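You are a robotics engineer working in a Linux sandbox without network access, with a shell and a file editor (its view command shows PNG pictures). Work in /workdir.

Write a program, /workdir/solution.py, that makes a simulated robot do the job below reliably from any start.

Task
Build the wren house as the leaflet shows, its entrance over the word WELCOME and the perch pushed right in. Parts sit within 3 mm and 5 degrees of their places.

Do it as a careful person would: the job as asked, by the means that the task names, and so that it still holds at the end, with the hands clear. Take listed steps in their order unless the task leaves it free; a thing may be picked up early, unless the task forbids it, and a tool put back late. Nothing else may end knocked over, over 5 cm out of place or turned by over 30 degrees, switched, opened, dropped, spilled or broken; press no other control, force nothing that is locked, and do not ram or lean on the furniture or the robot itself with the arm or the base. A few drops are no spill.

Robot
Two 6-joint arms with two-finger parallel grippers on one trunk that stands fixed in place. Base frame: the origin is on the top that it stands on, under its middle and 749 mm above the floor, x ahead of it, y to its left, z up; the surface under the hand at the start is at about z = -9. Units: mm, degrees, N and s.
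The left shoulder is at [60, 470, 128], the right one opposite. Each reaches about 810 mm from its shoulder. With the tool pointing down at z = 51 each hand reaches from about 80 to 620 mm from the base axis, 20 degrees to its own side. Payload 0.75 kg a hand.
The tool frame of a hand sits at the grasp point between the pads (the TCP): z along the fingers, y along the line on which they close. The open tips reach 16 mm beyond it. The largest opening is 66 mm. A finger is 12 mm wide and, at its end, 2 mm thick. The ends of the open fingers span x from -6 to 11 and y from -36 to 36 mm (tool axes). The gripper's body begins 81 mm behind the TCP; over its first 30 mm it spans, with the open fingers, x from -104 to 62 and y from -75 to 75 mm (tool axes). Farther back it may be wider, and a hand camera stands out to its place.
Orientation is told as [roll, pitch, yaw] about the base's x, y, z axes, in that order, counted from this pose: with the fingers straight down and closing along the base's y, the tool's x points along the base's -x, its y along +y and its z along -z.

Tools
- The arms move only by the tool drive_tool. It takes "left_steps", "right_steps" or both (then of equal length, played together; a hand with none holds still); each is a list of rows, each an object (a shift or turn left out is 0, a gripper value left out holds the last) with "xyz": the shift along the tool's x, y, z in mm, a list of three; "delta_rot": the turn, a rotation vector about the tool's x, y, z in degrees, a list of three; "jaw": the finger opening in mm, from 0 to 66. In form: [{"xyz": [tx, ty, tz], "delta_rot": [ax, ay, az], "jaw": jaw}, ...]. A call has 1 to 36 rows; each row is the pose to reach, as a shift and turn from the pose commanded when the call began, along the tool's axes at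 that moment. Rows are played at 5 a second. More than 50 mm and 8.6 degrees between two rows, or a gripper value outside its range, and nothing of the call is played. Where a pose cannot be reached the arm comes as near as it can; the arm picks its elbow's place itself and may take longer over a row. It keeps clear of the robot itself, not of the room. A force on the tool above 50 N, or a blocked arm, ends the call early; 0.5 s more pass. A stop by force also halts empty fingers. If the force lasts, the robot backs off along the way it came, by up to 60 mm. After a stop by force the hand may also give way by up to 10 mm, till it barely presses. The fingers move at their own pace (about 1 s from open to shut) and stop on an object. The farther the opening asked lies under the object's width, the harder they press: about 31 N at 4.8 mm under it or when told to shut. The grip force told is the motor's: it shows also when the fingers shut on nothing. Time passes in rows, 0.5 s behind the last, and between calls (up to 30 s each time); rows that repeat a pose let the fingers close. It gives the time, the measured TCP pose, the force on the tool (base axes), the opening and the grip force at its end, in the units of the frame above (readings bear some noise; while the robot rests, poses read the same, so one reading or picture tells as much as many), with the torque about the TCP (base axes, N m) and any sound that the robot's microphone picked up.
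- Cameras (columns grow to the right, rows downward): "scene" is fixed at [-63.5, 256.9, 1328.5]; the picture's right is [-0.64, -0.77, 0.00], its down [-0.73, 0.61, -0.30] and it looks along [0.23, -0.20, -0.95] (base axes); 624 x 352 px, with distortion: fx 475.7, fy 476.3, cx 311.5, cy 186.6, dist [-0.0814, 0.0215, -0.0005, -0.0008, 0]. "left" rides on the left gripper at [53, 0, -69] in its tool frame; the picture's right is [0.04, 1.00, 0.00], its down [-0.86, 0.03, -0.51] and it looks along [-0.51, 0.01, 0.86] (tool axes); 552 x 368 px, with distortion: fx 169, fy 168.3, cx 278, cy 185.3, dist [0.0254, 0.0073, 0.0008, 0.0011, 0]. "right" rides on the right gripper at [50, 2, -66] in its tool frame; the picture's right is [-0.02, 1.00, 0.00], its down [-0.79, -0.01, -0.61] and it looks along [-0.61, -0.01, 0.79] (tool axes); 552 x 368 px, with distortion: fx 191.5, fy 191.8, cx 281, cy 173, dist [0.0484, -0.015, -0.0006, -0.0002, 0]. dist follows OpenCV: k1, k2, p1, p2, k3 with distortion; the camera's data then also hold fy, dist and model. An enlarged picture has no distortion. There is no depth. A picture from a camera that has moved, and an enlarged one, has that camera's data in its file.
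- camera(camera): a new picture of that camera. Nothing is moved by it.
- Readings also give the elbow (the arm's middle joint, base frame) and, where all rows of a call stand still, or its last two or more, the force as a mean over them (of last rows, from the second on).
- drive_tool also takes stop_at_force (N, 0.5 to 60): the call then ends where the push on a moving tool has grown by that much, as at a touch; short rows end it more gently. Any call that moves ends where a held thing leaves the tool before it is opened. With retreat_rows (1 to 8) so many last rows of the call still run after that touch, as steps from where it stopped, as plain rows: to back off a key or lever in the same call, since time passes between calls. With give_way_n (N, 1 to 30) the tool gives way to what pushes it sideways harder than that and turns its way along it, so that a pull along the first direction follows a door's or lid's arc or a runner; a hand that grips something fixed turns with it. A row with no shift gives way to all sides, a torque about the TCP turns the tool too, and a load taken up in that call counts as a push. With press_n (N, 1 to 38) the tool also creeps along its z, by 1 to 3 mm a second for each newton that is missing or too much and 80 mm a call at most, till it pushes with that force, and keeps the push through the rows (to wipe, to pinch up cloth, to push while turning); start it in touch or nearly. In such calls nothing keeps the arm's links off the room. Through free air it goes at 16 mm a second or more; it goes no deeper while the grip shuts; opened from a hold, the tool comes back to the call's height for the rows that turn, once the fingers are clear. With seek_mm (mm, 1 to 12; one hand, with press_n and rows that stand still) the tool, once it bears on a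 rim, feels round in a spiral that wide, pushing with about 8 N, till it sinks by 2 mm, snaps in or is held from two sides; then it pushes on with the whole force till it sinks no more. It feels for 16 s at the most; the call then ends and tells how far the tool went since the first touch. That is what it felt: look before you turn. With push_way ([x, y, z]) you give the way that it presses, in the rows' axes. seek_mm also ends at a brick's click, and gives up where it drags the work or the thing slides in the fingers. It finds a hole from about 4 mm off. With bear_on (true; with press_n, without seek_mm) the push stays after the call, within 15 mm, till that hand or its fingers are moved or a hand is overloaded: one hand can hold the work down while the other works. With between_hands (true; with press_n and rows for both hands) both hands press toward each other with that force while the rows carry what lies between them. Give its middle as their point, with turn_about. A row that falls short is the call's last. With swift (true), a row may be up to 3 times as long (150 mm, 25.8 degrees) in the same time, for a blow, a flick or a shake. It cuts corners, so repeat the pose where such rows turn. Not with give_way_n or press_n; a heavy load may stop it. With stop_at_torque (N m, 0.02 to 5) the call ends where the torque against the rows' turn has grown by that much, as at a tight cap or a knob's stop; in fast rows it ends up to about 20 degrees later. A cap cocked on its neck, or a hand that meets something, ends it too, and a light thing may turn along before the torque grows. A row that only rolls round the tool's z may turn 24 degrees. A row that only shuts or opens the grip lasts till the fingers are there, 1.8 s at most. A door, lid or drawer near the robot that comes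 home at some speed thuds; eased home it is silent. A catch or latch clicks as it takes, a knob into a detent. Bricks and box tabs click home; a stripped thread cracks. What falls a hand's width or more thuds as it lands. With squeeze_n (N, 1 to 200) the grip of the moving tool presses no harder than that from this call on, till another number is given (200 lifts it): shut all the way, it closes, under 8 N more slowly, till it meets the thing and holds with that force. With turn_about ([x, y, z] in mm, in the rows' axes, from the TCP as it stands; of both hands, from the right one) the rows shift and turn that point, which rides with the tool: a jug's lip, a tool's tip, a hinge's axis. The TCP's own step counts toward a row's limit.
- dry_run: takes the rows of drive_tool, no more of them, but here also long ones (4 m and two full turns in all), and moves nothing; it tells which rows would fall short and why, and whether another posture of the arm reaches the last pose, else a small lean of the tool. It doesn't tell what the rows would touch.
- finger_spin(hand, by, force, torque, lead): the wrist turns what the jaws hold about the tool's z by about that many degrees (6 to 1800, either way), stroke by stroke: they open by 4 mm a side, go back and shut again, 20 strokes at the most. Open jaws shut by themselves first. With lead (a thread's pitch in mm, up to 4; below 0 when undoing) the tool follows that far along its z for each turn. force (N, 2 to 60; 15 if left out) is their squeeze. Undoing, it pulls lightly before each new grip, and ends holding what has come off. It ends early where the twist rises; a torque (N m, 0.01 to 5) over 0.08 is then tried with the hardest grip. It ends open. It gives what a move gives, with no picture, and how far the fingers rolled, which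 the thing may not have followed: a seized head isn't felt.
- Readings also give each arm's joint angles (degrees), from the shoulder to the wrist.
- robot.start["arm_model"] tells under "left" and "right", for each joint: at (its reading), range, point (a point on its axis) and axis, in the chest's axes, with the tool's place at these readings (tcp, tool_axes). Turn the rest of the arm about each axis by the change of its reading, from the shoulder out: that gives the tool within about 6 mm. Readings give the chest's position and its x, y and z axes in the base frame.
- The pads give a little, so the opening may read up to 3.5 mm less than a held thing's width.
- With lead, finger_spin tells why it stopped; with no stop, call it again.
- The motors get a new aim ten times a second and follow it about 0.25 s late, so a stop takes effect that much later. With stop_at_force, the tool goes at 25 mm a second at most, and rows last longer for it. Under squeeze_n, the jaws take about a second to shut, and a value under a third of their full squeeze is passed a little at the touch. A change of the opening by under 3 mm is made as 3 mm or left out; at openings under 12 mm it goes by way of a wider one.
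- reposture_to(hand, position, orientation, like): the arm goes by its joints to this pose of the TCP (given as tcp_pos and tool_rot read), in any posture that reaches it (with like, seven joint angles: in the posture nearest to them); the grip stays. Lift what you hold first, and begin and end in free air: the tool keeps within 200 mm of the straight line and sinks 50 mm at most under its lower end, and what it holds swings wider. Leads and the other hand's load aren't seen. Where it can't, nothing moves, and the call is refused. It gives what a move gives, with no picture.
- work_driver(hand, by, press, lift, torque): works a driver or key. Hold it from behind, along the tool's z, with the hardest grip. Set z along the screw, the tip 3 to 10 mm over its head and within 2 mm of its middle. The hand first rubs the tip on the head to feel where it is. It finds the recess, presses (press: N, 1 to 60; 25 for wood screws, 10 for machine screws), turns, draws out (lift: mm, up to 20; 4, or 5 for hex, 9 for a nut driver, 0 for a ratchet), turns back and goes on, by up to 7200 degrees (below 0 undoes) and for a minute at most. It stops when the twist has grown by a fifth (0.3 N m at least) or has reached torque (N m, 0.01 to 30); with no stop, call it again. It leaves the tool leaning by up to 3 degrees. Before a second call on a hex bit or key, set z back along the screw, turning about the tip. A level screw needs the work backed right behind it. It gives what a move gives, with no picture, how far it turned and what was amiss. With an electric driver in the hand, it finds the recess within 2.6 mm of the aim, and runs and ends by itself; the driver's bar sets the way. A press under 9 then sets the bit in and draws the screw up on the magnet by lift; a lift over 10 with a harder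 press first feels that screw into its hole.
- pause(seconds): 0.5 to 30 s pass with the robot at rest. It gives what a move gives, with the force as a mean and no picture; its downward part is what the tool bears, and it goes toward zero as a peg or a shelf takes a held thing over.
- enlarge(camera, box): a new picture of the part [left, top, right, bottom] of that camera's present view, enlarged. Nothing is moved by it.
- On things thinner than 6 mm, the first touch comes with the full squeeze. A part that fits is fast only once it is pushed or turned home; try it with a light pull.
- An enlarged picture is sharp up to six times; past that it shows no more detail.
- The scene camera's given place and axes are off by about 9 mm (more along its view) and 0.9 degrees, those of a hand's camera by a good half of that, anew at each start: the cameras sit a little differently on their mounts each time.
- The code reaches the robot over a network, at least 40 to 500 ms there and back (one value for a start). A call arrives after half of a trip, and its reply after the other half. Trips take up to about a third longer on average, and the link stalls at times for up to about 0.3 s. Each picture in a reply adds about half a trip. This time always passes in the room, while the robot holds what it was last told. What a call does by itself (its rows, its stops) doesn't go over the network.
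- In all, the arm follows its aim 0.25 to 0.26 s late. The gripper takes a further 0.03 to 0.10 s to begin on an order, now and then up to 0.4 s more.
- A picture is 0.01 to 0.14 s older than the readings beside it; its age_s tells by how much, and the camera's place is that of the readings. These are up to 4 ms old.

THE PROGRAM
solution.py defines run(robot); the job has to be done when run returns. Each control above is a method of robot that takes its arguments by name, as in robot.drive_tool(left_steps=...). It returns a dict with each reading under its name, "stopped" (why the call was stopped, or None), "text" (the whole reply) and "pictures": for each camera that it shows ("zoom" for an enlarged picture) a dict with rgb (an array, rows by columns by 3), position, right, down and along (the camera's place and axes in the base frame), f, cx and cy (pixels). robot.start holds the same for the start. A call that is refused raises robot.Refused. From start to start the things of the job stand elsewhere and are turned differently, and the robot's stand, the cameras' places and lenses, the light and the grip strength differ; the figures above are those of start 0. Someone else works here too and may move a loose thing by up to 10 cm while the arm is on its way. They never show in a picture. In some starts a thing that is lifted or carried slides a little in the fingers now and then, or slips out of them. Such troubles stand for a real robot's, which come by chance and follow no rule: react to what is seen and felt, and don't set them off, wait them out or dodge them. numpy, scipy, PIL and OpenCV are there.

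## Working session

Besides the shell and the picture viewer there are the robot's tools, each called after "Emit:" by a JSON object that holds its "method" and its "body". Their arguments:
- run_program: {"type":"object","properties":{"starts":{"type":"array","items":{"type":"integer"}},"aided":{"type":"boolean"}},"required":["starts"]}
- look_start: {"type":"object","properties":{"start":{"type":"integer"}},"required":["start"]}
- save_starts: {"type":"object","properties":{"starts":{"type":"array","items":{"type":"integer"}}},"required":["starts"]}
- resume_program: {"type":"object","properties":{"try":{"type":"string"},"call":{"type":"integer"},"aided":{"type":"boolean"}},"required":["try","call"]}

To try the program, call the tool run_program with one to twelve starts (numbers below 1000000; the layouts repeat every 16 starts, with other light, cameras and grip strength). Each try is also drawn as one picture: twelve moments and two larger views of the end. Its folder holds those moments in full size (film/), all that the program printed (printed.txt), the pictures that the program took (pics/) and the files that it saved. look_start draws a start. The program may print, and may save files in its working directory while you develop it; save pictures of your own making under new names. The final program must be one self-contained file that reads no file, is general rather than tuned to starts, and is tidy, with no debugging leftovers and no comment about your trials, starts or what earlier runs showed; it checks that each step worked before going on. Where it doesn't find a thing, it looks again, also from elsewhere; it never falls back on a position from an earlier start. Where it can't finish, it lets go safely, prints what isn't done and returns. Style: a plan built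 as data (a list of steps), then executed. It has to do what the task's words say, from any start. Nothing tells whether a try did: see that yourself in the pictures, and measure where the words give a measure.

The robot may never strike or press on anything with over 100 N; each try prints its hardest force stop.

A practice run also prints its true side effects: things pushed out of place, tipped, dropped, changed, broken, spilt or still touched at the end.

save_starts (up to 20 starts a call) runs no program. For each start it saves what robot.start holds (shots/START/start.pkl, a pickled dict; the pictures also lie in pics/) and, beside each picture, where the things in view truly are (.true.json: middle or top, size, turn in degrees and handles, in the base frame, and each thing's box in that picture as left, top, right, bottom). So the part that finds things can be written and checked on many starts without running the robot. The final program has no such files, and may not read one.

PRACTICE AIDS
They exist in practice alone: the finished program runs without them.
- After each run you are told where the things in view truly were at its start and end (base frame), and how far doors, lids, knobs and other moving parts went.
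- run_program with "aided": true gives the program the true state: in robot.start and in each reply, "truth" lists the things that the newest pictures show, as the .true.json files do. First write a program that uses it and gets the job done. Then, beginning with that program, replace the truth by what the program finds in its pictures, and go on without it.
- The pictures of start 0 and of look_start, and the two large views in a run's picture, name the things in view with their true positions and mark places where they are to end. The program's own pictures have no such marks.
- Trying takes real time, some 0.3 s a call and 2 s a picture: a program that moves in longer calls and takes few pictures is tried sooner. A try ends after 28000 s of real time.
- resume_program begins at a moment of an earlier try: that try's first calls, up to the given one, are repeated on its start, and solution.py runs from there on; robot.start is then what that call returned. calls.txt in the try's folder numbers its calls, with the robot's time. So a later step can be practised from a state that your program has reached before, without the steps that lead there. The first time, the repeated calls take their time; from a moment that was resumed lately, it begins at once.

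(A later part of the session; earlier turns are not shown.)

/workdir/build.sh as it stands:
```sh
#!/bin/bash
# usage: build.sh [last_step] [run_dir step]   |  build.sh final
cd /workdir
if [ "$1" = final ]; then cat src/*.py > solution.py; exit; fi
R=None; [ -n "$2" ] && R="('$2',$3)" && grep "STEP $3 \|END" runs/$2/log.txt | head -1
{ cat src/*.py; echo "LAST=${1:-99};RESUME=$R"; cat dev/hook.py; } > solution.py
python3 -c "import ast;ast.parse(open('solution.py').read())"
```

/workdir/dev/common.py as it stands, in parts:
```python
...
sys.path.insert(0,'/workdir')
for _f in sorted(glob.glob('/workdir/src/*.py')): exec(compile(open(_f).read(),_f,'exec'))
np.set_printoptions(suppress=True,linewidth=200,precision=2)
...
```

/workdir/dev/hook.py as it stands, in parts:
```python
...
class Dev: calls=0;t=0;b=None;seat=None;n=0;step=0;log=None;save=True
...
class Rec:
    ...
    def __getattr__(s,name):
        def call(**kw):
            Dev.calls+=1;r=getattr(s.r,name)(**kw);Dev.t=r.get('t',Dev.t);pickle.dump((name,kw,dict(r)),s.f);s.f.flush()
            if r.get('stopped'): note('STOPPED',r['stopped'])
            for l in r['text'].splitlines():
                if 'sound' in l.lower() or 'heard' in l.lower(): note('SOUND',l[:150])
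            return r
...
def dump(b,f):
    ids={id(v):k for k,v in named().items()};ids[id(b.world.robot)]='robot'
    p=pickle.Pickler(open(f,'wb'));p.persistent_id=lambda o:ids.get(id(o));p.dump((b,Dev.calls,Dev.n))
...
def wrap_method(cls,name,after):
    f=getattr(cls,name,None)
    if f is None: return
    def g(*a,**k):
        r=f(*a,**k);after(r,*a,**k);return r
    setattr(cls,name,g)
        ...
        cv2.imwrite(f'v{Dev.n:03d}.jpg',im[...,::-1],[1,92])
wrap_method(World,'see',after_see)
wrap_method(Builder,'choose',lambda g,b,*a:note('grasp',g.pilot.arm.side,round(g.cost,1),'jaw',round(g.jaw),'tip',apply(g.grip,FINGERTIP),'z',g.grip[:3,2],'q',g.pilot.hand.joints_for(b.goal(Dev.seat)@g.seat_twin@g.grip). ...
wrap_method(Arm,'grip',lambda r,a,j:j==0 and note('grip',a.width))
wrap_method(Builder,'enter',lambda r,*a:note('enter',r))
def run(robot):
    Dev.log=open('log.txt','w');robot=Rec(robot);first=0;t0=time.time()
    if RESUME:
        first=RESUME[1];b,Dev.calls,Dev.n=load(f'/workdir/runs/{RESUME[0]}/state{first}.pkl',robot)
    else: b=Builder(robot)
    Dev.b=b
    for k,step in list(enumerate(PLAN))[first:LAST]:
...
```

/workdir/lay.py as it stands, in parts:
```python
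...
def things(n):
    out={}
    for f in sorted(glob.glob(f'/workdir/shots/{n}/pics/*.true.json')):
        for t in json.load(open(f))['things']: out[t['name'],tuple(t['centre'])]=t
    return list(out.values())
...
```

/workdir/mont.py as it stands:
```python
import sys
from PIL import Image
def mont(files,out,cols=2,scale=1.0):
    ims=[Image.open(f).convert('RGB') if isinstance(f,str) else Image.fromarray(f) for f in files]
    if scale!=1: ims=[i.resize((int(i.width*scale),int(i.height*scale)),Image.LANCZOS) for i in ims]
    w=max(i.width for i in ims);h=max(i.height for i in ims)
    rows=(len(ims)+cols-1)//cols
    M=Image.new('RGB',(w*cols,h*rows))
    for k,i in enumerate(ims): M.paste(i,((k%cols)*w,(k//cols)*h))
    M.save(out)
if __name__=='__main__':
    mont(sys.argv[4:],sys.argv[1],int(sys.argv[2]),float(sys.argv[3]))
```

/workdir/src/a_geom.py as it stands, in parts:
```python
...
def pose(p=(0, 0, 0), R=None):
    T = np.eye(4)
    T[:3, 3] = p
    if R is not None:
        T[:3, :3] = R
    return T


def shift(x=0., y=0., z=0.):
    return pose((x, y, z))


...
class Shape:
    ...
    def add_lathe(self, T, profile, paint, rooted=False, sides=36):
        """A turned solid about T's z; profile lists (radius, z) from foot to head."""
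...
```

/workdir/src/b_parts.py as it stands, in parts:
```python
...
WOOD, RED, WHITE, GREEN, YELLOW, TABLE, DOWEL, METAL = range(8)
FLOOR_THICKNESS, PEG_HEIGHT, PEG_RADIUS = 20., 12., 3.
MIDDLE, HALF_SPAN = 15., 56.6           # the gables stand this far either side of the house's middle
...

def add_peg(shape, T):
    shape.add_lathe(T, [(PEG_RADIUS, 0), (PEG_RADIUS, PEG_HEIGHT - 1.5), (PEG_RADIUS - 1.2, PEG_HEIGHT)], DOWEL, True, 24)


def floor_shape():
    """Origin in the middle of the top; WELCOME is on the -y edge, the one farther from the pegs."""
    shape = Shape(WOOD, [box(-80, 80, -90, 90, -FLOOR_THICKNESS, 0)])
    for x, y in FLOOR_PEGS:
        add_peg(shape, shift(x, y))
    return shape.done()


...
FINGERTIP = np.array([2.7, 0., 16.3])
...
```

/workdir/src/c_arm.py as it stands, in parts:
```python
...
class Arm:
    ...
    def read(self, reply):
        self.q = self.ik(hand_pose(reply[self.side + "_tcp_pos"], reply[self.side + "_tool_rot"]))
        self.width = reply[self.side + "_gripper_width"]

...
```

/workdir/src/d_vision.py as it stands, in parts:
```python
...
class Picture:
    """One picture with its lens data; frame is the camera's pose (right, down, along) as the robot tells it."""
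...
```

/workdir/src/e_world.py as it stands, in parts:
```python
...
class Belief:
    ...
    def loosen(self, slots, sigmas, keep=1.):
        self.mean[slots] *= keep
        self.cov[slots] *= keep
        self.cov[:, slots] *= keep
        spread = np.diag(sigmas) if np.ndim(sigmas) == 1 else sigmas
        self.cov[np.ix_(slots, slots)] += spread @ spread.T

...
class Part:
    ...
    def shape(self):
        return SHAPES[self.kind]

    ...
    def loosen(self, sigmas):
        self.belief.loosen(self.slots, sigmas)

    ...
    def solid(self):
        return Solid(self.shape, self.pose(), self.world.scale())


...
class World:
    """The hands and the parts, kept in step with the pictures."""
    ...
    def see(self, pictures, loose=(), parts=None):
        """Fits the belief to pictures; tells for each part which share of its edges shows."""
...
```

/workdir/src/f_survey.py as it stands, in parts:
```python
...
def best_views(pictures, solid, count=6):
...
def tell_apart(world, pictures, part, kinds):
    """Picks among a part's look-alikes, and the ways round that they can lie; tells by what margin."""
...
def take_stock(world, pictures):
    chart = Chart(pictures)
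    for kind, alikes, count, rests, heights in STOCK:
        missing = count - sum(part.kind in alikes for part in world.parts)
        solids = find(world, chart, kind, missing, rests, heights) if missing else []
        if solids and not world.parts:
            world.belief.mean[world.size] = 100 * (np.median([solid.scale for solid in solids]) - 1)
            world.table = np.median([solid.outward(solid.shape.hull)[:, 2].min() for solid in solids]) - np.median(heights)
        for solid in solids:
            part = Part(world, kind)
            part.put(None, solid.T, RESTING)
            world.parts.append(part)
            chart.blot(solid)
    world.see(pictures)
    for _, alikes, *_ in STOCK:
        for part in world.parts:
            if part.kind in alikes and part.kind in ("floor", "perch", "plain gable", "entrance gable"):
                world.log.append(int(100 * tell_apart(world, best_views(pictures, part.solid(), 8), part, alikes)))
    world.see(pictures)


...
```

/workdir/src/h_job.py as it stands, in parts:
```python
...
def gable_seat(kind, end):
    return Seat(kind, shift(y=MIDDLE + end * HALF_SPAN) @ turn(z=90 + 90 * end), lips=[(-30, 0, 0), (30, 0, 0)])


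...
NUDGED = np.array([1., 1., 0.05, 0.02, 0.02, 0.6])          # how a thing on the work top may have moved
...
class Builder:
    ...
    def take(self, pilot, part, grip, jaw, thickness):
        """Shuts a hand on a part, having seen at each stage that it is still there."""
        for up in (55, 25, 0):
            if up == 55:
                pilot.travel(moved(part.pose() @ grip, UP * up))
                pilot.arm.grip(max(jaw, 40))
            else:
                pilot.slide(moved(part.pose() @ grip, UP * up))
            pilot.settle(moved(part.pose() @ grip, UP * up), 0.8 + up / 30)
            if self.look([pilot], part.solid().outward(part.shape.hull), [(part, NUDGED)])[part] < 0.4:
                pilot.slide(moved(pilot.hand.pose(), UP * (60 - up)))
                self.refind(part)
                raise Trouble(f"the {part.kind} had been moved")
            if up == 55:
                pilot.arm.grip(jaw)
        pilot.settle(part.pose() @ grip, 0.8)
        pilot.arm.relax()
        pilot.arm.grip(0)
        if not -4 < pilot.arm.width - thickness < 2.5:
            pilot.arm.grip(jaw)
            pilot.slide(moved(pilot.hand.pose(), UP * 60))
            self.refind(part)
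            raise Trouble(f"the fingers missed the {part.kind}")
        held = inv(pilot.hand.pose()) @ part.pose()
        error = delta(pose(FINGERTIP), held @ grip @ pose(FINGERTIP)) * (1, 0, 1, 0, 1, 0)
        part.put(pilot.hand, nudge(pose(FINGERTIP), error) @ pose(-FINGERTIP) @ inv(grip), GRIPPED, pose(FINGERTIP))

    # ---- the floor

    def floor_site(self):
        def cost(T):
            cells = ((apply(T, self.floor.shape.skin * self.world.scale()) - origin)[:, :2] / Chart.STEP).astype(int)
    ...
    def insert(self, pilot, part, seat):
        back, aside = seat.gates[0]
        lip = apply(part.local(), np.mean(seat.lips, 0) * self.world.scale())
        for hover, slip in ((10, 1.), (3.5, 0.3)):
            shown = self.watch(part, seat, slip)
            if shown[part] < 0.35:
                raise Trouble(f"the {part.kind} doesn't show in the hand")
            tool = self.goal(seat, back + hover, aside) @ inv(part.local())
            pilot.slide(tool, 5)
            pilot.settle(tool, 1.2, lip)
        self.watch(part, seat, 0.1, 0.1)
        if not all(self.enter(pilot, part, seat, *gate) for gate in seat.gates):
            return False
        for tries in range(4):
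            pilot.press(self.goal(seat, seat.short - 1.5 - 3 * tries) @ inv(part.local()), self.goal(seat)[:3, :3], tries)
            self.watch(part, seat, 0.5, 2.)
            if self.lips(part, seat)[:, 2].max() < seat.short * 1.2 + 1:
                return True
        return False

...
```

Emit:
{"method": "run_program", "body": {"starts": [0,11]}}

```text
start 0: the program ran to its end; ended at 212 s after 137 calls; force stops 0; side effects: none; picture: runs/013_start0/film.png
truly, at the start (base frame, mm): wren house floor middle [334.0, -75.0, 7.0], turned -94.0 degrees; entrance gable middle [370.0, 228.0, 61.0], turned 87.0 degrees; plain gable middle [406.0, 223.0, 61.0], turned -96.0 degrees; side board middle [303.0, 295.0, 19.0], turned 87.0 degrees; side board middle [296.0, 167.0, 19.0], turned 87.0 degrees; side board middle [243.0, 298.0, 19.0], turned -93.0 degrees; side board middle [236.0, 170.0, 19.0], turned -93.0 degrees; roof slat middle [389.0, -192.0, 12.0], turned 88.0 degrees; roof slat middle [375.0, -273.0, 12.0], turned 88.0 degrees; roof slat middle [372.0, -334.0, 12.0], turned 88.0 degrees; roof slat middle [366.0, -417.0, 12.0], turned 70.0 degrees; ridge beam middle [200.0, -263.0, 20.0], turned 88.0 degrees; chimney pot middle [254.0, -260.0, 17.0], turned -41.0 degrees; perch middle [221.0, -359.0, 5.0], turned 104.0 degrees; roof rack middle [315.0, -301.0, -1.0], turned -92.0 degrees; wall rack middle [335.0, 229.0, 1.0], turned -93.0 degrees
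truly, at the end (base frame, mm): wren house floor middle [369.0, -10.0, 7.0], turned -93.0 degrees; entrance gable middle [370.0, 228.0, 61.0], turned 87.0 degrees; plain gable middle [406.0, 223.0, 61.0], turned -96.0 degrees; side board middle [303.0, 295.0, 19.0], turned 87.0 degrees; side board middle [296.0, 167.0, 19.0], turned 87.0 degrees; side board middle [243.0, 298.0, 19.0], turned -93.0 degrees; side board middle [236.0, 170.0, 19.0], turned -93.0 degrees; roof slat middle [389.0, -192.0, 12.0], turned 88.0 degrees; roof slat middle [375.0, -273.0, 12.0], turned 88.0 degrees; roof slat middle [372.0, -334.0, 12.0], turned 88.0 degrees; roof slat middle [366.0, -417.0, 12.0], turned 70.0 degrees; ridge beam middle [200.0, -263.0, 20.0], turned 88.0 degrees; chimney pot middle [254.0, -260.0, 17.0], turned -41.0 degrees; perch middle [221.0, -359.0, 5.0], turned 104.0 degrees; wall rack middle [335.0, 229.0, 1.0], turned -93.0 degrees; wren house leaflet middle [585.0, -54.0, 123.0], turned -93.0 degrees
step 1 the floor had been moved
step 1 the fingers missed the floor
step 1 the fingers missed the floor

start 11: the program ran to its end; ended at 458 s after 363 calls; force stops 0; side effects: wren front is still touched; picture: runs/013_start11/film.png
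truly, at the start (base frame, mm): wren house floor middle [353.0, 23.0, 12.0], turned -92.0 degrees; entrance gable middle [391.0, 300.0, 65.0], turned 89.0 degrees; plain gable middle [456.0, 299.0, 65.0], turned -91.0 degrees; side board middle [322.0, 365.0, 24.0], turned 89.0 degrees; side board middle [387.0, 189.0, 24.0], turned -10.0 degrees; side board middle [262.0, 366.0, 24.0], turned -91.0 degrees; side board middle [260.0, 238.0, 24.0], turned -91.0 degrees; roof slat middle [416.0, -151.0, 16.0], turned -84.0 degrees; roof slat middle [410.0, -216.0, 16.0], turned 89.0 degrees; roof slat middle [400.0, -273.0, 16.0], turned 93.0 degrees; roof slat middle [414.0, -345.0, 16.0], turned 94.0 degrees; ridge beam middle [227.0, -219.0, 24.0], turned 96.0 degrees; chimney pot middle [298.0, -202.0, 21.0], turned 119.0 degrees; perch middle [259.0, -330.0, 9.0], turned 81.0 degrees; roof rack middle [343.0, -245.0, 3.0], turned -91.0 degrees; wall rack middle [356.0, 300.0, 6.0], turned -91.0 degrees
truly, at the end (base frame, mm): wren house floor middle [247.0, 3.0, 12.0], turned 0.0 degrees; entrance gable middle [247.0, -37.0, 87.0], turned 0.0 degrees; plain gable middle [247.0, 75.0, 75.0], turned 180.0 degrees; side board middle [318.0, 366.0, 24.0], turned 89.0 degrees; side board middle [384.0, 190.0, 24.0], turned -9.0 degrees; side board middle [258.0, 367.0, 24.0], turned -91.0 degrees; side board middle [256.0, 238.0, 24.0], turned -91.0 degrees; roof slat middle [416.0, -151.0, 16.0], turned -84.0 degrees; roof slat middle [410.0, -216.0, 16.0], turned 89.0 degrees; roof slat middle [400.0, -273.0, 16.0], turned 93.0 degrees; roof slat middle [414.0, -345.0, 16.0], turned 94.0 degrees; ridge beam middle [227.0, -219.0, 24.0], turned 96.0 degrees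; chimney pot middle [298.0, -202.0, 21.0], turned 119.0 degrees; perch middle [259.0, -330.0, 9.0], turned 81.0 degrees; roof rack middle [343.0, -245.0, 3.0], turned -91.0 degrees; wren house leaflet middle [617.0, 27.0, 128.0], turned -91.0 degrees
step 3 the entrance gable won't go in
```

```bash
cd /workdir && cat runs/013_start0/log.txt; cat runs/013_start11/log.txt | cut -c1-200
```

```text
0|0s STEP 0 find the parts real 0 cpu 1
59|77s see 1 
59|77s see 2 
59|77s STEP 1 lay the floor within reach of both hands real 103 cpu 35
65|117s see 3 floor=0.02 @[338.9 -78. 7.2 -94. ]
78|129s see 4 
78|129s TROUBLE the floor had been moved
85|143s see 5 floor=0.80 @[372.1 -13.3 6.9 86.4]
94|154s see 6 floor=0.82 @[371.7 -13.3 6.9 86.4]
98|158s see 7 floor=0.78 @[372.5 -12.1 7. 86.6]
103|165s grip 0.0
111|176s see 8 
111|176s TROUBLE the fingers missed the floor
117|186s see 9 floor=0.80 @[373. -11.7 6.2 86.6]
124|194s see 10 floor=0.78 @[372.8 -12. 6.3 86.6]
126|197s see 11 floor=0.77 @[372.7 -11.1 6.4 86.7]
129|201s grip 0.0
137|212s see 12 
137|212s TROUBLE the fingers missed the floor
0|0s STEP 0 find the parts real 0 cpu 0
59|79s see 1 
59|79s see 2 
59|79s STEP 1 lay the floor within reach of both hands real 100 cpu 34
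67|123s see 3 floor=0.88 @[349.6 21.2 13.9 -92.5]
76|134s see 4 floor=0.82 @[349.8 21.3 13.9 -92.5]
84|143s see 5 floor=0.72 @[350.1 21. 13.9 -92.5]
89|150s grip 5.4
92|152s see 6 floor=0.65 @[347.3 24.8 38.8 -93.5]
95|157s see 7 floor=0.59 @[244.5 3.2 36.7 -0.4]
102|166s see 8 floor=0.80 @[248. -2.5 12.2 -0. ]
102|166s STEP 2 plain gable onto the back pegs real 171 cpu 36
102|166s grasp left 1.0 jaw 36 tip [ 0.   0.  98.1] z [ 0.  0. -1.] q [-65.  18.  85.   1.  77. 109.]
107|176s see 9 plain=0.92 @[453.8 296.4 4.2 -91.1]
112|182s see 10 plain=0.89 @[453.8 296.3 4.2 -91.1]
120|191s see 11 plain=0.86 @[453.8 296.4 4.1 -91.1]
128|201s grip 15.1
133|211s see 12 floor=0.91 plain=0.89 @[248.5 -3. 12.7 -0.2] lips [-0.2 -1.7 24.4] [-0.2 -1.5 24.7] ang [0.4 -0.3 0.2] d[0.7 0.1 0.1 -1.1 -0.1 -0. ]
138|216s see 13 floor=0.90 plain=0.90 @[248.5 -2.9 12.8 -0.2] lips [0.3 0.4 21.2] [0.3 0.6 21.1] ang [0.1 0. 0.2] d[0.7 0.1 0.2 -1.1 -0.1 -0.1]
144|222s see 14 floor=0.89 plain=0.91 @[247.9 -1.9 12.8 -0.2] lips [-0.4 1. 16.1] [-0.4 0.9 16.1] ang [-0.4 0. -0.1] d[0.8 0.1 0. -0.8 -0. 0. ]
147|224s see 15 floor=0.90 plain=0.89 @[247.1 0.2 12.8 -0.1] lips [0.2 0.1 2.7] [0.2 -0.1 3.2] ang [-1.9 -0.5 -0.1] d[0.7 0.1 0.2 -0.7 0.1 -0. ]
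147|224s enter True
150|226s see 16 floor=0.89 plain=0.89 @[246.8 0.9 12.9 -0.1] lips [0. 0.3 0.9] [0. 0.1 1. ] ang [-0.1 -0.1 -0.1] d[0.7 0. 0.1 -0.3 -0. 0. ]
155|231s see 17 floor=0.88 plain=0.92 @[246.9 1.1 12.9 -0.2] lips [0.1 0.4 0.8] [0.1 0.3 0.9] ang [0. -0. -0.1] d[0.1 0.3 0.8 0. -0. -0.1]
155|231s STEP 3 entrance gable onto the pegs over WELCOME real 236 cpu 39
155|231s grasp left 1.8 jaw 36 tip [ 0.   0.  98.1] z [ 0.  0. -1.] q [-70.  41.  47.   1.  92. 104.]
160|240s see 18 entra=0.87 @[388.9 297.8 4.2 88.9]
165|246s see 19 entra=0.85 @[388.9 297.6 4.2 88.8]
169|250s see 20 entra=0.90 @[389. 297.5 4.2 88.9]
171|254s grip 15.5
176|262s see 21 floor=0.74 entra=0.87 @[246.3 1. 13. -0.2] lips [-3.6 2.2 21.3] [-3.7 2.1 20.6] ang [0.9 0.7 -0.1] d[0.7 0.1 -0.2 -0.5 -0.1 0.1]
185|272s see 22 floor=0.75 entra=0.91 @[246.5 1.1 13. -0.2] lips [-0.3 -0.7 21.4] [-0.3 -0.2 21.5] ang [-0.3 -0.1 0.5] d[0.8 0.2 -0.5 -0.9 -0. -0.2]
193|280s see 23 floor=0.75 entra=0.87 @[246.7 1. 13. -0.4] lips [-0.9 1.6 15.4] [-0.9 1.6 15.4] ang [0.9 0. 0. ] d[0.8 0.2 -0.4 -0. 0.1 -0.2]
201|288s see 24 floor=0.73 entra=0.88 @[246.6 1.4 13. -0.4] lips [-0.3 1.4 1.5] [-0.3 1.3 1.5] ang [1.8 -0. -0.1] d[0.9 0.2 -0.6 -0. 0.4 -0.1]
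210|296s see 25 floor=0.73 entra=0.92 @[246.2 2.1 13. -0.4] lips [-0.4 1.3 1.7] [-0.4 1.2 1.7] ang [2.2 -0. -0.1] d[0.9 0.2 -0.8 0.2 0.6 -0.1]
220|306s see 26 floor=0.71 entra=0.93 @[245.9 2.7 13. -0.5] lips [-0.4 1.3 1.6] [-0.4 1.2 1.6] ang [2.5 0. -0.1] d[0.9 0.2 -1.1 0. 0.9 -0. ]
222|306s see 27 floor=0.75 entra=0.93 @[245.7 3. 13. -0.5] lips [-0.1 0.8 1.7] [-0.1 0.7 1.7] ang [2.5 0. -0.1] d[0.9 0.2 -1.2 -0. 0.9 -0. ]
222|306s enter True
225|309s see 28 floor=0.76 entra=0.91 @[245.7 2.9 13.1 -0.5] lips [-0.1 0.9 1.3] [-0.1 0.8 1.3] ang [0.3 0. -0.1] d[0.9 0.2 -1.3 0.4 0.7 0. ]
229|315s see 29 floor=0.76 entra=0.92 @[245.7 2.9 13.1 -0.5] lips [-0.1 0.6 1.3] [-0.1 0.7 1.3] ang [0.1 -0. 0.1] d[0.9 0.1 -1.3 1. 0.6 0. ]
233|321s see 30 floor=0.76 entra=0.89 @[245.8 2.8 13. -0.5] lips [-0.1 0.4 1.3] [-0.1 0.5 1.3] ang [0.4 0. 0.1] d[0.8 0.1 -1.5 2.3 0.2 -0.1]
237|327s see 31 floor=0.77 entra=0.89 @[245.9 2.5 13. -0.4] lips [-0. 0.2 1.3] [-0. 0.2 1.3] ang [0.2 -0. 0. ] d[0.7 0.1 -2.3 3.4 -0.3 -0.2]
240|330s see 32 floor=0.73 entra=0.91 @[245.8 2.6 13. -0.5] lips [0.1 -0.2 22.5] [0.1 -0.2 22.6] ang [-1.1 -0.1 0. ] d[0.7 0.1 -2.5 1.8 0. -0.2]
249|339s see 33 floor=0.76 entra=0.85 @[245.8 2.7 13.1 -0.5] lips [0.7 -1.1 15.7] [0.7 -1. 16. ] ang [-0.4 -0.2 0.2] d[0.7 0.2 -2.5 0.9 0.3 -0.2]
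258|348s see 34 floor=0.76 entra=0.89 @[245.9 2.4 13.1 -0.6] lips [0.8 -2.1 15.4] [0.8 -2.3 15.8] ang [-0.8 -0.4 -0.2] d[0.8 0.2 -2.6 0.6 0.4 -0.2]
267|357s see 35 floor=0.73 entra=0.88 @[245.6 2.6 13.1 -0.7] lips [-0.3 1. 1.3] [-0.3 0.8 1.3] ang [0.4 -0. -0.2] d[0.8 0.2 -2.6 0.4 0.7 -0.1]
280|370s see 36 floor=0.75 entra=0.92 @[245.4 3.1 13.1 -0.7] lips [-0.2 1.4 1.4] [-0.2 1.3 1.5] ang [1.2 -0. -0. ] d[0.8 0.2 -2.8 0.2 1. -0.1]
284|373s see 37 floor=0.76 entra=0.92 @[245.4 3.3 13.1 -0.7] lips [-0.2 1.3 1.4] [-0.2 1.2 1.5] ang [1. -0. -0.1] d[0.8 0.3 -2.9 -0.1 1.4 -0. ]
286|373s see 38 floor=0.76 entra=0.92 @[245.3 3.5 13.1 -0.7] lips [-0.1 1.1 1.5] [-0.1 1. 1.5] ang [0.9 -0. -0.1] d[0.8 0.3 -3. -0.1 1.4 0. ]
286|373s enter True
289|376s see 39 floor=0.76 entra=0.90 @[245.3 3.6 13.1 -0.7] lips [-0.1 1.1 1.3] [-0.1 1.1 1.4] ang [0.6 -0.1 0. ] d[0.9 0.2 -3. 0.4 1.4 0. ]
293|382s see 40 floor=0.75 entra=0.89 @[245.3 3.5 13.1 -0.7] lips [-0. 0.7 1.3] [-0. 0.9 1.3] ang [0.2 -0. 0.2] d[0.8 0.1 -3.1 1.2 1.5 -0. ]
297|388s see 41 floor=0.75 entra=0.88 @[245.3 3.2 13.1 -0.7] lips [0.1 0.4 1.4] [0.1 0.6 1.4] ang [0.5 -0. 0.2] d[0.8 0.1 -3.2 2.4 1.4 -0.2]
301|394s see 42 floor=0.75 entra=0.89 @[245.5 2.8 13. -0.7] lips [0.1 0.3 1.3] [0.1 0.3 1.3] ang [0. -0. 0.1] d[0.7 0.1 -3.9 3.4 1.1 -0.2]
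304|396s see 43 floor=0.74 entra=0.89 @[245.5 2.7 13.1 -0.7] lips [-0. 0.7 13.7] [-0. 0.6 13.6] ang [-0.5 0.1 -0.1] d[0.7 0.2 -4.2 1.7 1.4 -0.2]
313|405s see 44 floor=0.75 entra=0.87 @[245.6 1.1 13.1 -0.6] lips [0.4 0.3 13.6] [0.4 0.3 13.5] ang [-0.3 0. -0. ] d[0.7 0.2 -4.2 0.9 1.5 -0.2]
322|414s see 45 floor=0.74 entra=0.88 @[245.3 1.3 13.1 -0.6] lips [-0.5 1.3 7.5] [-0.5 1.2 7.1] ang [0.6 0.3 -0.1] d[0.7 0.3 -4.1 0.7 1.5 -0.2]
328|419s see 46 floor=0.75 entra=0.90 @[245.2 1.6 13.1 -0.6] lips [-0.3 1. 1.4] [-0.3 0.9 1.4] ang [0.8 -0. -0.1] d[0.8 0.3 -4.2 0.4 2. -0.1]
334|424s see 47 floor=0.75 entra=0.92 @[245. 1.9 13.1 -0.7] lips [-0.3 1.1 1.4] [-0.3 1.1 1.4] ang [0.9 -0. -0. ] d[0.7 0.3 -4.3 0.1 2.3 -0.1]
345|435s see 48 floor=0.75 entra=0.93 @[244.9 2.1 13.1 -0.7] lips [-0.4 1.1 1.4] [-0.4 1.1 1.4] ang [0.9 0. 0. ] d[0.8 0.3 -4.4 0. 2.9 -0. ]
347|435s see 49 floor=0.76 entra=0.93 @[244.9 2.2 13.1 -0.7] lips [-0.2 0.9 1.4] [-0.2 1. 1.5] ang [0.8 -0. 0.1] d[0.8 0.3 -4.4 -0.1 2.9 -0. ]
347|435s enter True
350|438s see 50 floor=0.76 entra=0.92 @[244.9 2.2 13.2 -0.7] lips [-0.2 0.9 1.4] [-0.2 1. 1.4] ang [0.3 -0. 0.1] d[0.8 0.3 -4.5 0.1 2.9 -0. ]
354|444s see 51 floor=0.76 entra=0.90 @[245. 2.1 13.2 -0.7] lips [-0.2 0.9 1.3] [-0.2 1. 1.4] ang [0.2 -0. 0.1] d[0.8 0.2 -4.5 0.8 2.7 -0. ]
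358|450s see 52 floor=0.75 entra=0.92 @[245. 1.9 13.1 -0.7] lips [-0.1 0.5 1.3] [-0.1 0.6 1.3] ang [0.4 -0. 0.1] d[0.8 0.2 -4.7 2. 2.7 -0.2]
362|456s see 53 floor=0.75 entra=0.88 @[245.2 1.6 13.2 -0.7] lips [-0. 0.3 1.3] [-0. 0.4 1.4] ang [0. -0. 0.] d[0.7 0.2 -5.4 3.1 2.3 -0.1]
363|458s TROUBLE the entrance gable won't go in
```

View /workdir/runs/013_start11/film.png

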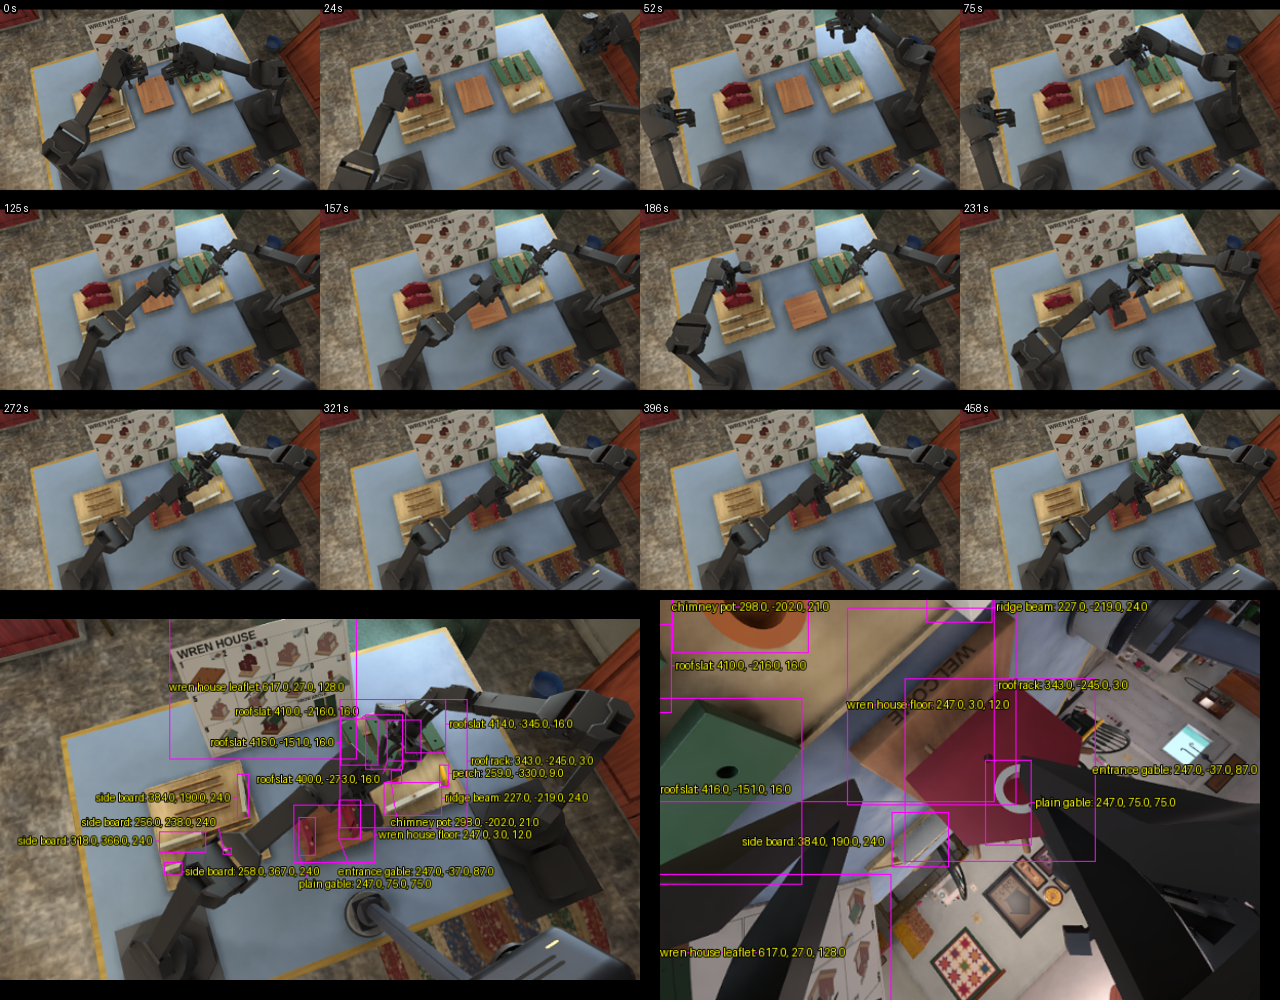

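```bash
cd /workdir && python3 mont.py pics/a.png 1 1.4 runs/013_start11/v016.jpg runs/013_start11/v030.jpg
```

```text
(no output)
```

View /workdir/pics/a.png

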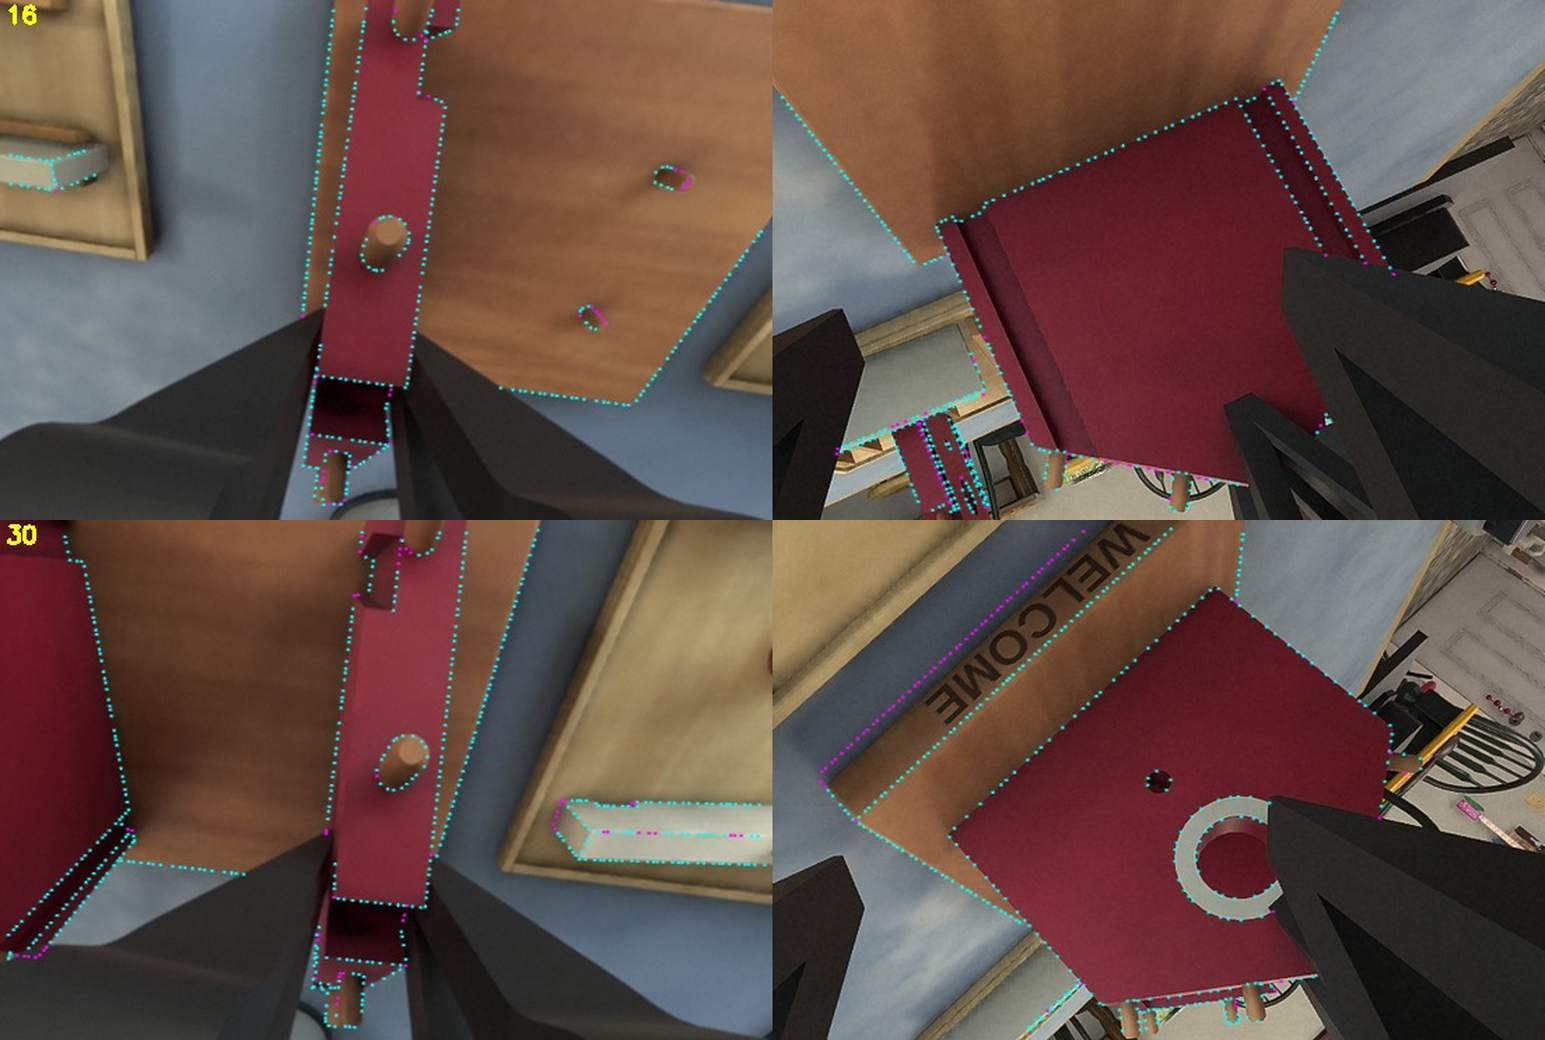

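```bash
cd /workdir && df -h . | tail -1; du -sh runs/013_start11/* | sort -h | tail -4; ls runs/013_start11/pics | head -8; ls runs/013_start11/pics | wc -l; tail -3 runs/013_start11/calls.txt | cut -c1-200; python3 -c "
from lay import *
for n in range(16):
    d={t['name']:t for t in things(n)}
    f=d['wren house floor'];g=d['plain gable'];b=d['side board']
    r=d.get('wall rack');print(n,f['size'],f['centre'][2],g['size'],g['centre'][2],b['size'][2],b['centre'][2],r and (r['size'][2],r['centre'][2]))
"
```

```text
/dev/vda        252G  3.3G   78G   4% /
6.4M	runs/013_start11/state2.pkl
6.4M	runs/013_start11/state3.pkl
35M	runs/013_start11/pics
79M	runs/013_start11/rec.pkl
000_left.json
000_left.png
000_right.json
000_right.png
000_scene.json
000_scene.png
006_left.json
006_left.png
264
361 455.9 s enlarge
362 456.2 s enlarge
363 458.2 s drive_tool
0 [161.0, 181.0, 32.0] 7.0 [137.0, 16.0, 124.0] 61.0 40.0 19.0 (20.0, 1.0)
1 [163.0, 183.0, 33.0] 12.0 [138.0, 16.0, 125.0] 66.0 41.0 24.0 (20.0, 6.0)
2 [162.0, 183.0, 32.0] 8.0 [138.0, 16.0, 125.0] 63.0 41.0 20.0 (20.0, 2.0)
3 [167.0, 188.0, 33.0] 7.0 [142.0, 17.0, 129.0] 63.0 42.0 19.0 None
4 [150.0, 169.0, 30.0] 7.0 [127.0, 15.0, 115.0] 57.0 37.0 18.0 (19.0, 1.0)
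5 [152.0, 170.0, 30.0] 7.0 [129.0, 15.0, 116.0] 57.0 38.0 10.0 (19.0, 1.0)
6 [160.0, 180.0, 32.0] 12.0 [136.0, 16.0, 123.0] 66.0 40.0 24.0 (20.0, 6.0)
7 [172.0, 194.0, 34.0] 11.0 [147.0, 17.0, 133.0] 68.0 43.0 24.0 (22.0, 4.0)
8 [152.0, 171.0, 30.0] 8.0 [129.0, 15.0, 117.0] 59.0 38.0 19.0 (19.0, 2.0)
9 [173.0, 194.0, 35.0] 8.0 [147.0, 17.0, 133.0] 66.0 43.0 21.0 None
10 [160.0, 180.0, 32.0] 16.0 [136.0, 16.0, 123.0] 69.0 40.0 28.0 (20.0, 10.0)
11 [160.0, 180.0, 32.0] 12.0 [136.0, 16.0, 123.0] 65.0 40.0 24.0 (20.0, 6.0)
12 [154.0, 173.0, 31.0] 12.0 [131.0, 15.0, 118.0] 63.0 38.0 24.0 (19.0, 6.0)
13 [166.0, 187.0, 33.0] 15.0 [141.0, 17.0, 128.0] 71.0 42.0 28.0 (21.0, 9.0)
14 [171.0, 192.0, 34.0] 8.0 [145.0, 17.0, 131.0] 65.0 43.0 21.0 (21.0, 2.0)
15 [159.0, 179.0, 32.0] 11.0 [135.0, 16.0, 122.0] 64.0 40.0 23.0 (20.0, 5.0)
```

```bash
cd /workdir && python3 - <<'E'
import cv2,numpy as np
ims=[]
for n in (12,13,21,22):
    im=cv2.imread(f'runs/013_start11/v{n:03d}.jpg')[:,552:];ims.append(cv2.resize(im,None,fx=1.4,fy=1.4,interpolation=cv2.INTER_CUBIC))
cv2.imwrite('pics/a.png',np.vstack([np.hstack(ims[:2]),np.hstack(ims[2:])]))
E
```

```text
(no output)
```

View /workdir/pics/a.png

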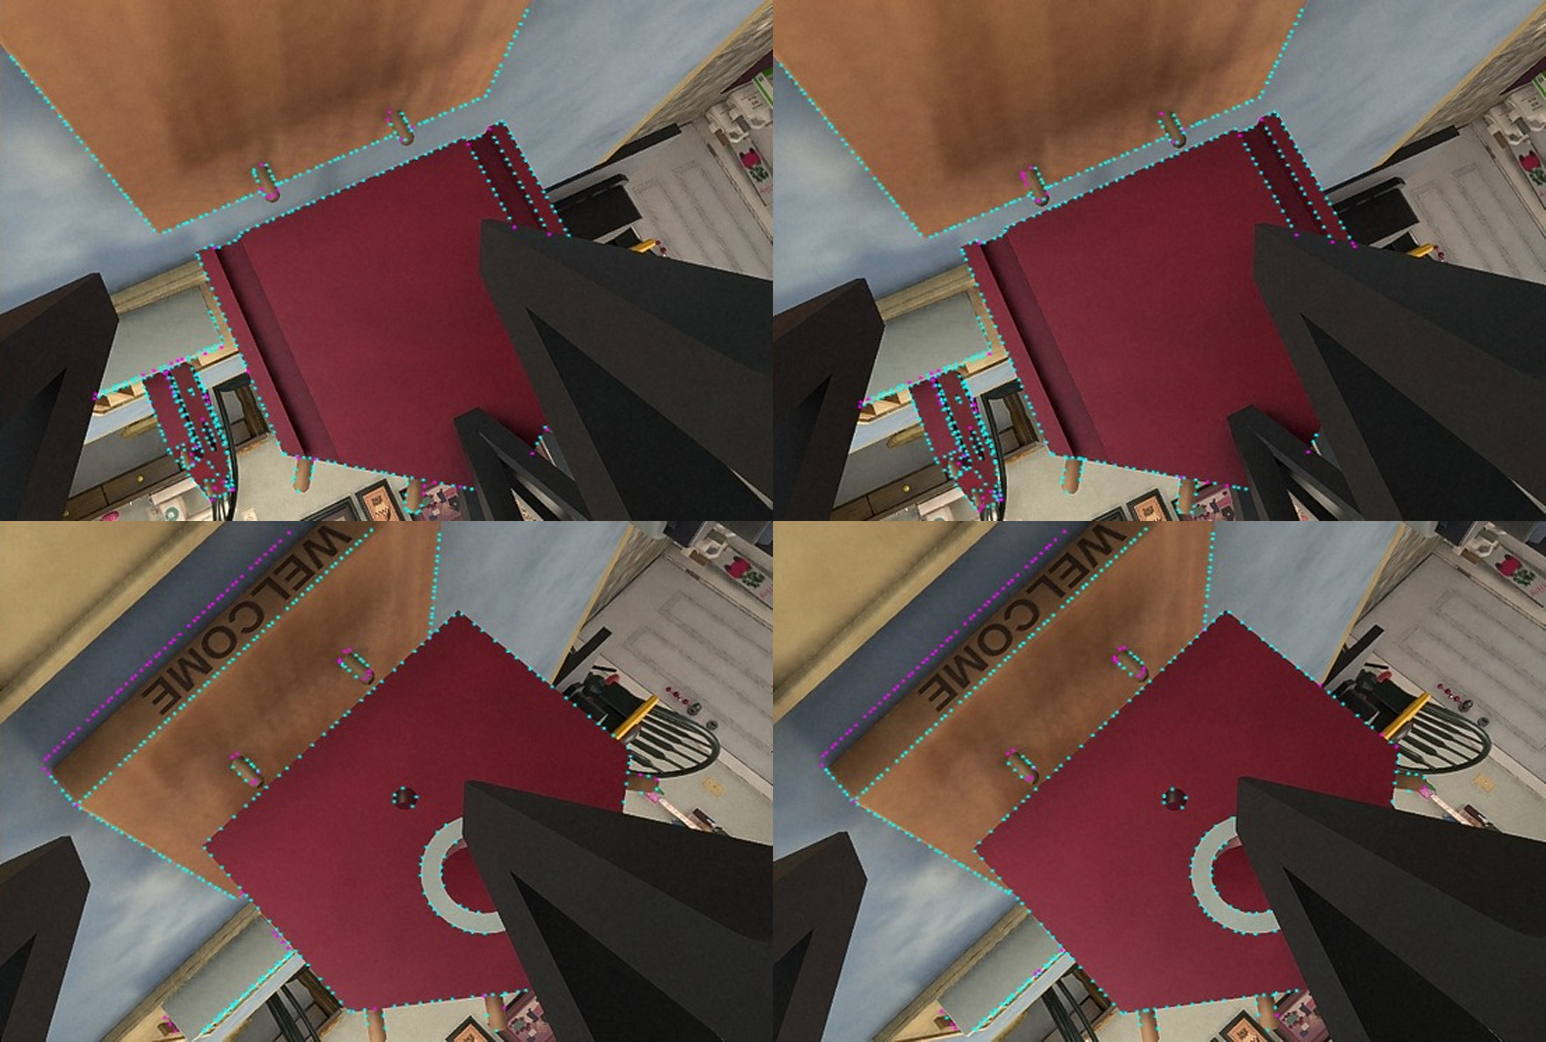

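```bash
cd /workdir && python3 - <<'E'
import cv2,numpy as np
def crop(n,x,y,w=70,h=60,z=5):
    im=cv2.imread(f'runs/013_start11/v{n:03d}.jpg');return cv2.resize(im[y:y+h,x:x+w],None,fx=z,fy=z,interpolation=cv2.INTER_CUBIC)
A=[crop(12,552+155,100),crop(12,552+255,60),crop(12,552+185,305),crop(16,245,140)]
B=[crop(30,552+420,140),crop(21,552+235,312),crop(21,552+140,145),crop(21,552+255,165)]
cv2.imwrite('pics/a.png',np.vstack([np.hstack(A),np.hstack(B)]))
E
```

```text
(no output)
```

View /workdir/pics/a.png

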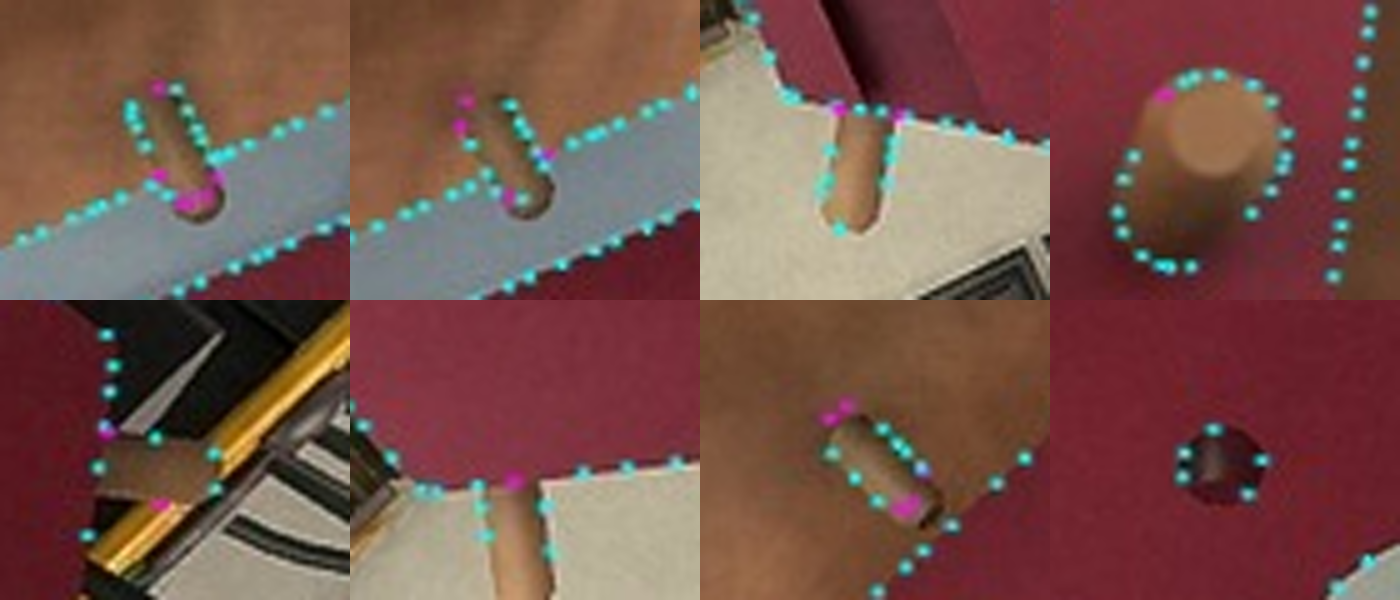

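```bash
cd /workdir && cat > dev/ed.py <<'E'
import glob
def sub(old,new,count=1,files=None):
    hits=[f for f in (files or sorted(glob.glob('/workdir/src/*.py'))) if old in open(f).read()]
    n=sum(open(f).read().count(old) for f in hits)
    assert n==count or (count==0 and n),(n,hits,old[:80])
    for f in hits:
        s=open(f).read();open(f,'w').write(s.replace(old,new))
def between(a,b,new,files=None):
    "replace from a (inclusive) up to b (exclusive)"
    hits=[f for f in (files or sorted(glob.glob('/workdir/src/*.py'))) if a in open(f).read()]
    assert len(hits)==1,(hits,a)
    s=open(hits[0]).read();assert s.count(a)==1,a
    i=s.index(a);j=s.index(b,i+len(a)) if b else len(s)
    open(hits[0],'w').write(s[:i]+new+s[j:])
HOOK=['/workdir/dev/hook.py']
E
cd dev && python3 - <<'E'
from ed import *
sub("FLOOR_THICKNESS, PEG_HEIGHT, PEG_RADIUS = 20., 12., 3.","FLOOR_THICKNESS, FLOOR_PEG_HEIGHT, PEG_HEIGHT, PEG_RADIUS = 18., 14., 12., 3.")
between("def add_peg(shape, T):","\n\ndef floor_shape",'''def add_peg(shape, T, height=PEG_HEIGHT):
    shape.add_lathe(T, [(PEG_RADIUS, 0), (PEG_RADIUS, height - 1.5), (PEG_RADIUS - 1.2, height)], DOWEL, True, 24)
''')
sub("add_peg(shape, shift(x, y))","add_peg(shape, shift(x, y), FLOOR_PEG_HEIGHT)")
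sub("lips=[(-30, 0, 0), (30, 0, 0)])","lips=[(-30, 0, 0), (30, 0, 0)],\n                gates=[(FLOOR_PEG_HEIGHT, 0)])")
sub("""        world.see(pictures)
    return bool(solids)""","""        world.see(pictures)
        if part.kind in ("floor", "perch", "plain gable", "entrance gable"):
            tell_apart(world, best_views(pictures, part.solid(), 8), part, [part.kind])
            world.see(pictures)
    return bool(solids)""")
sub("[(part, NUDGED)])[part] < 0.4:","[(part, NUDGED * (4 if up == 55 else 1))])[part] < 0.4:")
sub("""GRIPPED, pose(FINGERTIP))

    # ---- the floor""","""GRIPPED, pose(FINGERTIP))
        for neighbour in self.world.parts:
            if neighbour.bearer is None:
                neighbour.loosen(2 * NUDGED)

    # ---- the floor""")
sub("seat.short * 1.2 + 1:","seat.short * 1.2 + 1.5:")
sub("pickle.dump((name,kw,dict(r)),s.f)","pickle.dump((name,kw,{k:v for k,v in r.items() if k!='pictures'}),s.f)",1,HOOK)
sub("wrap_method(World,'see',after_see)","""wrap_method(World,'see',after_see)
Picture.__getstate__=lambda s:{**{k:v for k,v in s.__dict__.items() if k not in('smooth','rgb')},'png':cv2.imencode('.png',s.rgb,[cv2.IMWRITE_PNG_COMPRESSION,1])[1]}
def _set(s,d):
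    s.__dict__.update(d);s.rgb=cv2.imdecode(s.__dict__.pop('png'),1);s.smooth=cv2.GaussianBlur(s.rgb.astype(np.float32),(0,0),0.8)
Picture.__setstate__=_set
_see=World.see
def see_saved(w,pictures,*a,**k):
    if Dev.save: dump((Dev.b,pictures,a,k,Dev.seat),f's{Dev.n+1:03d}.pkl')
    return _see(w,pictures,*a,**k)
World.see=see_saved""",1,HOOK)
E
cd .. && ./build.sh
```

```text
(no output)
```

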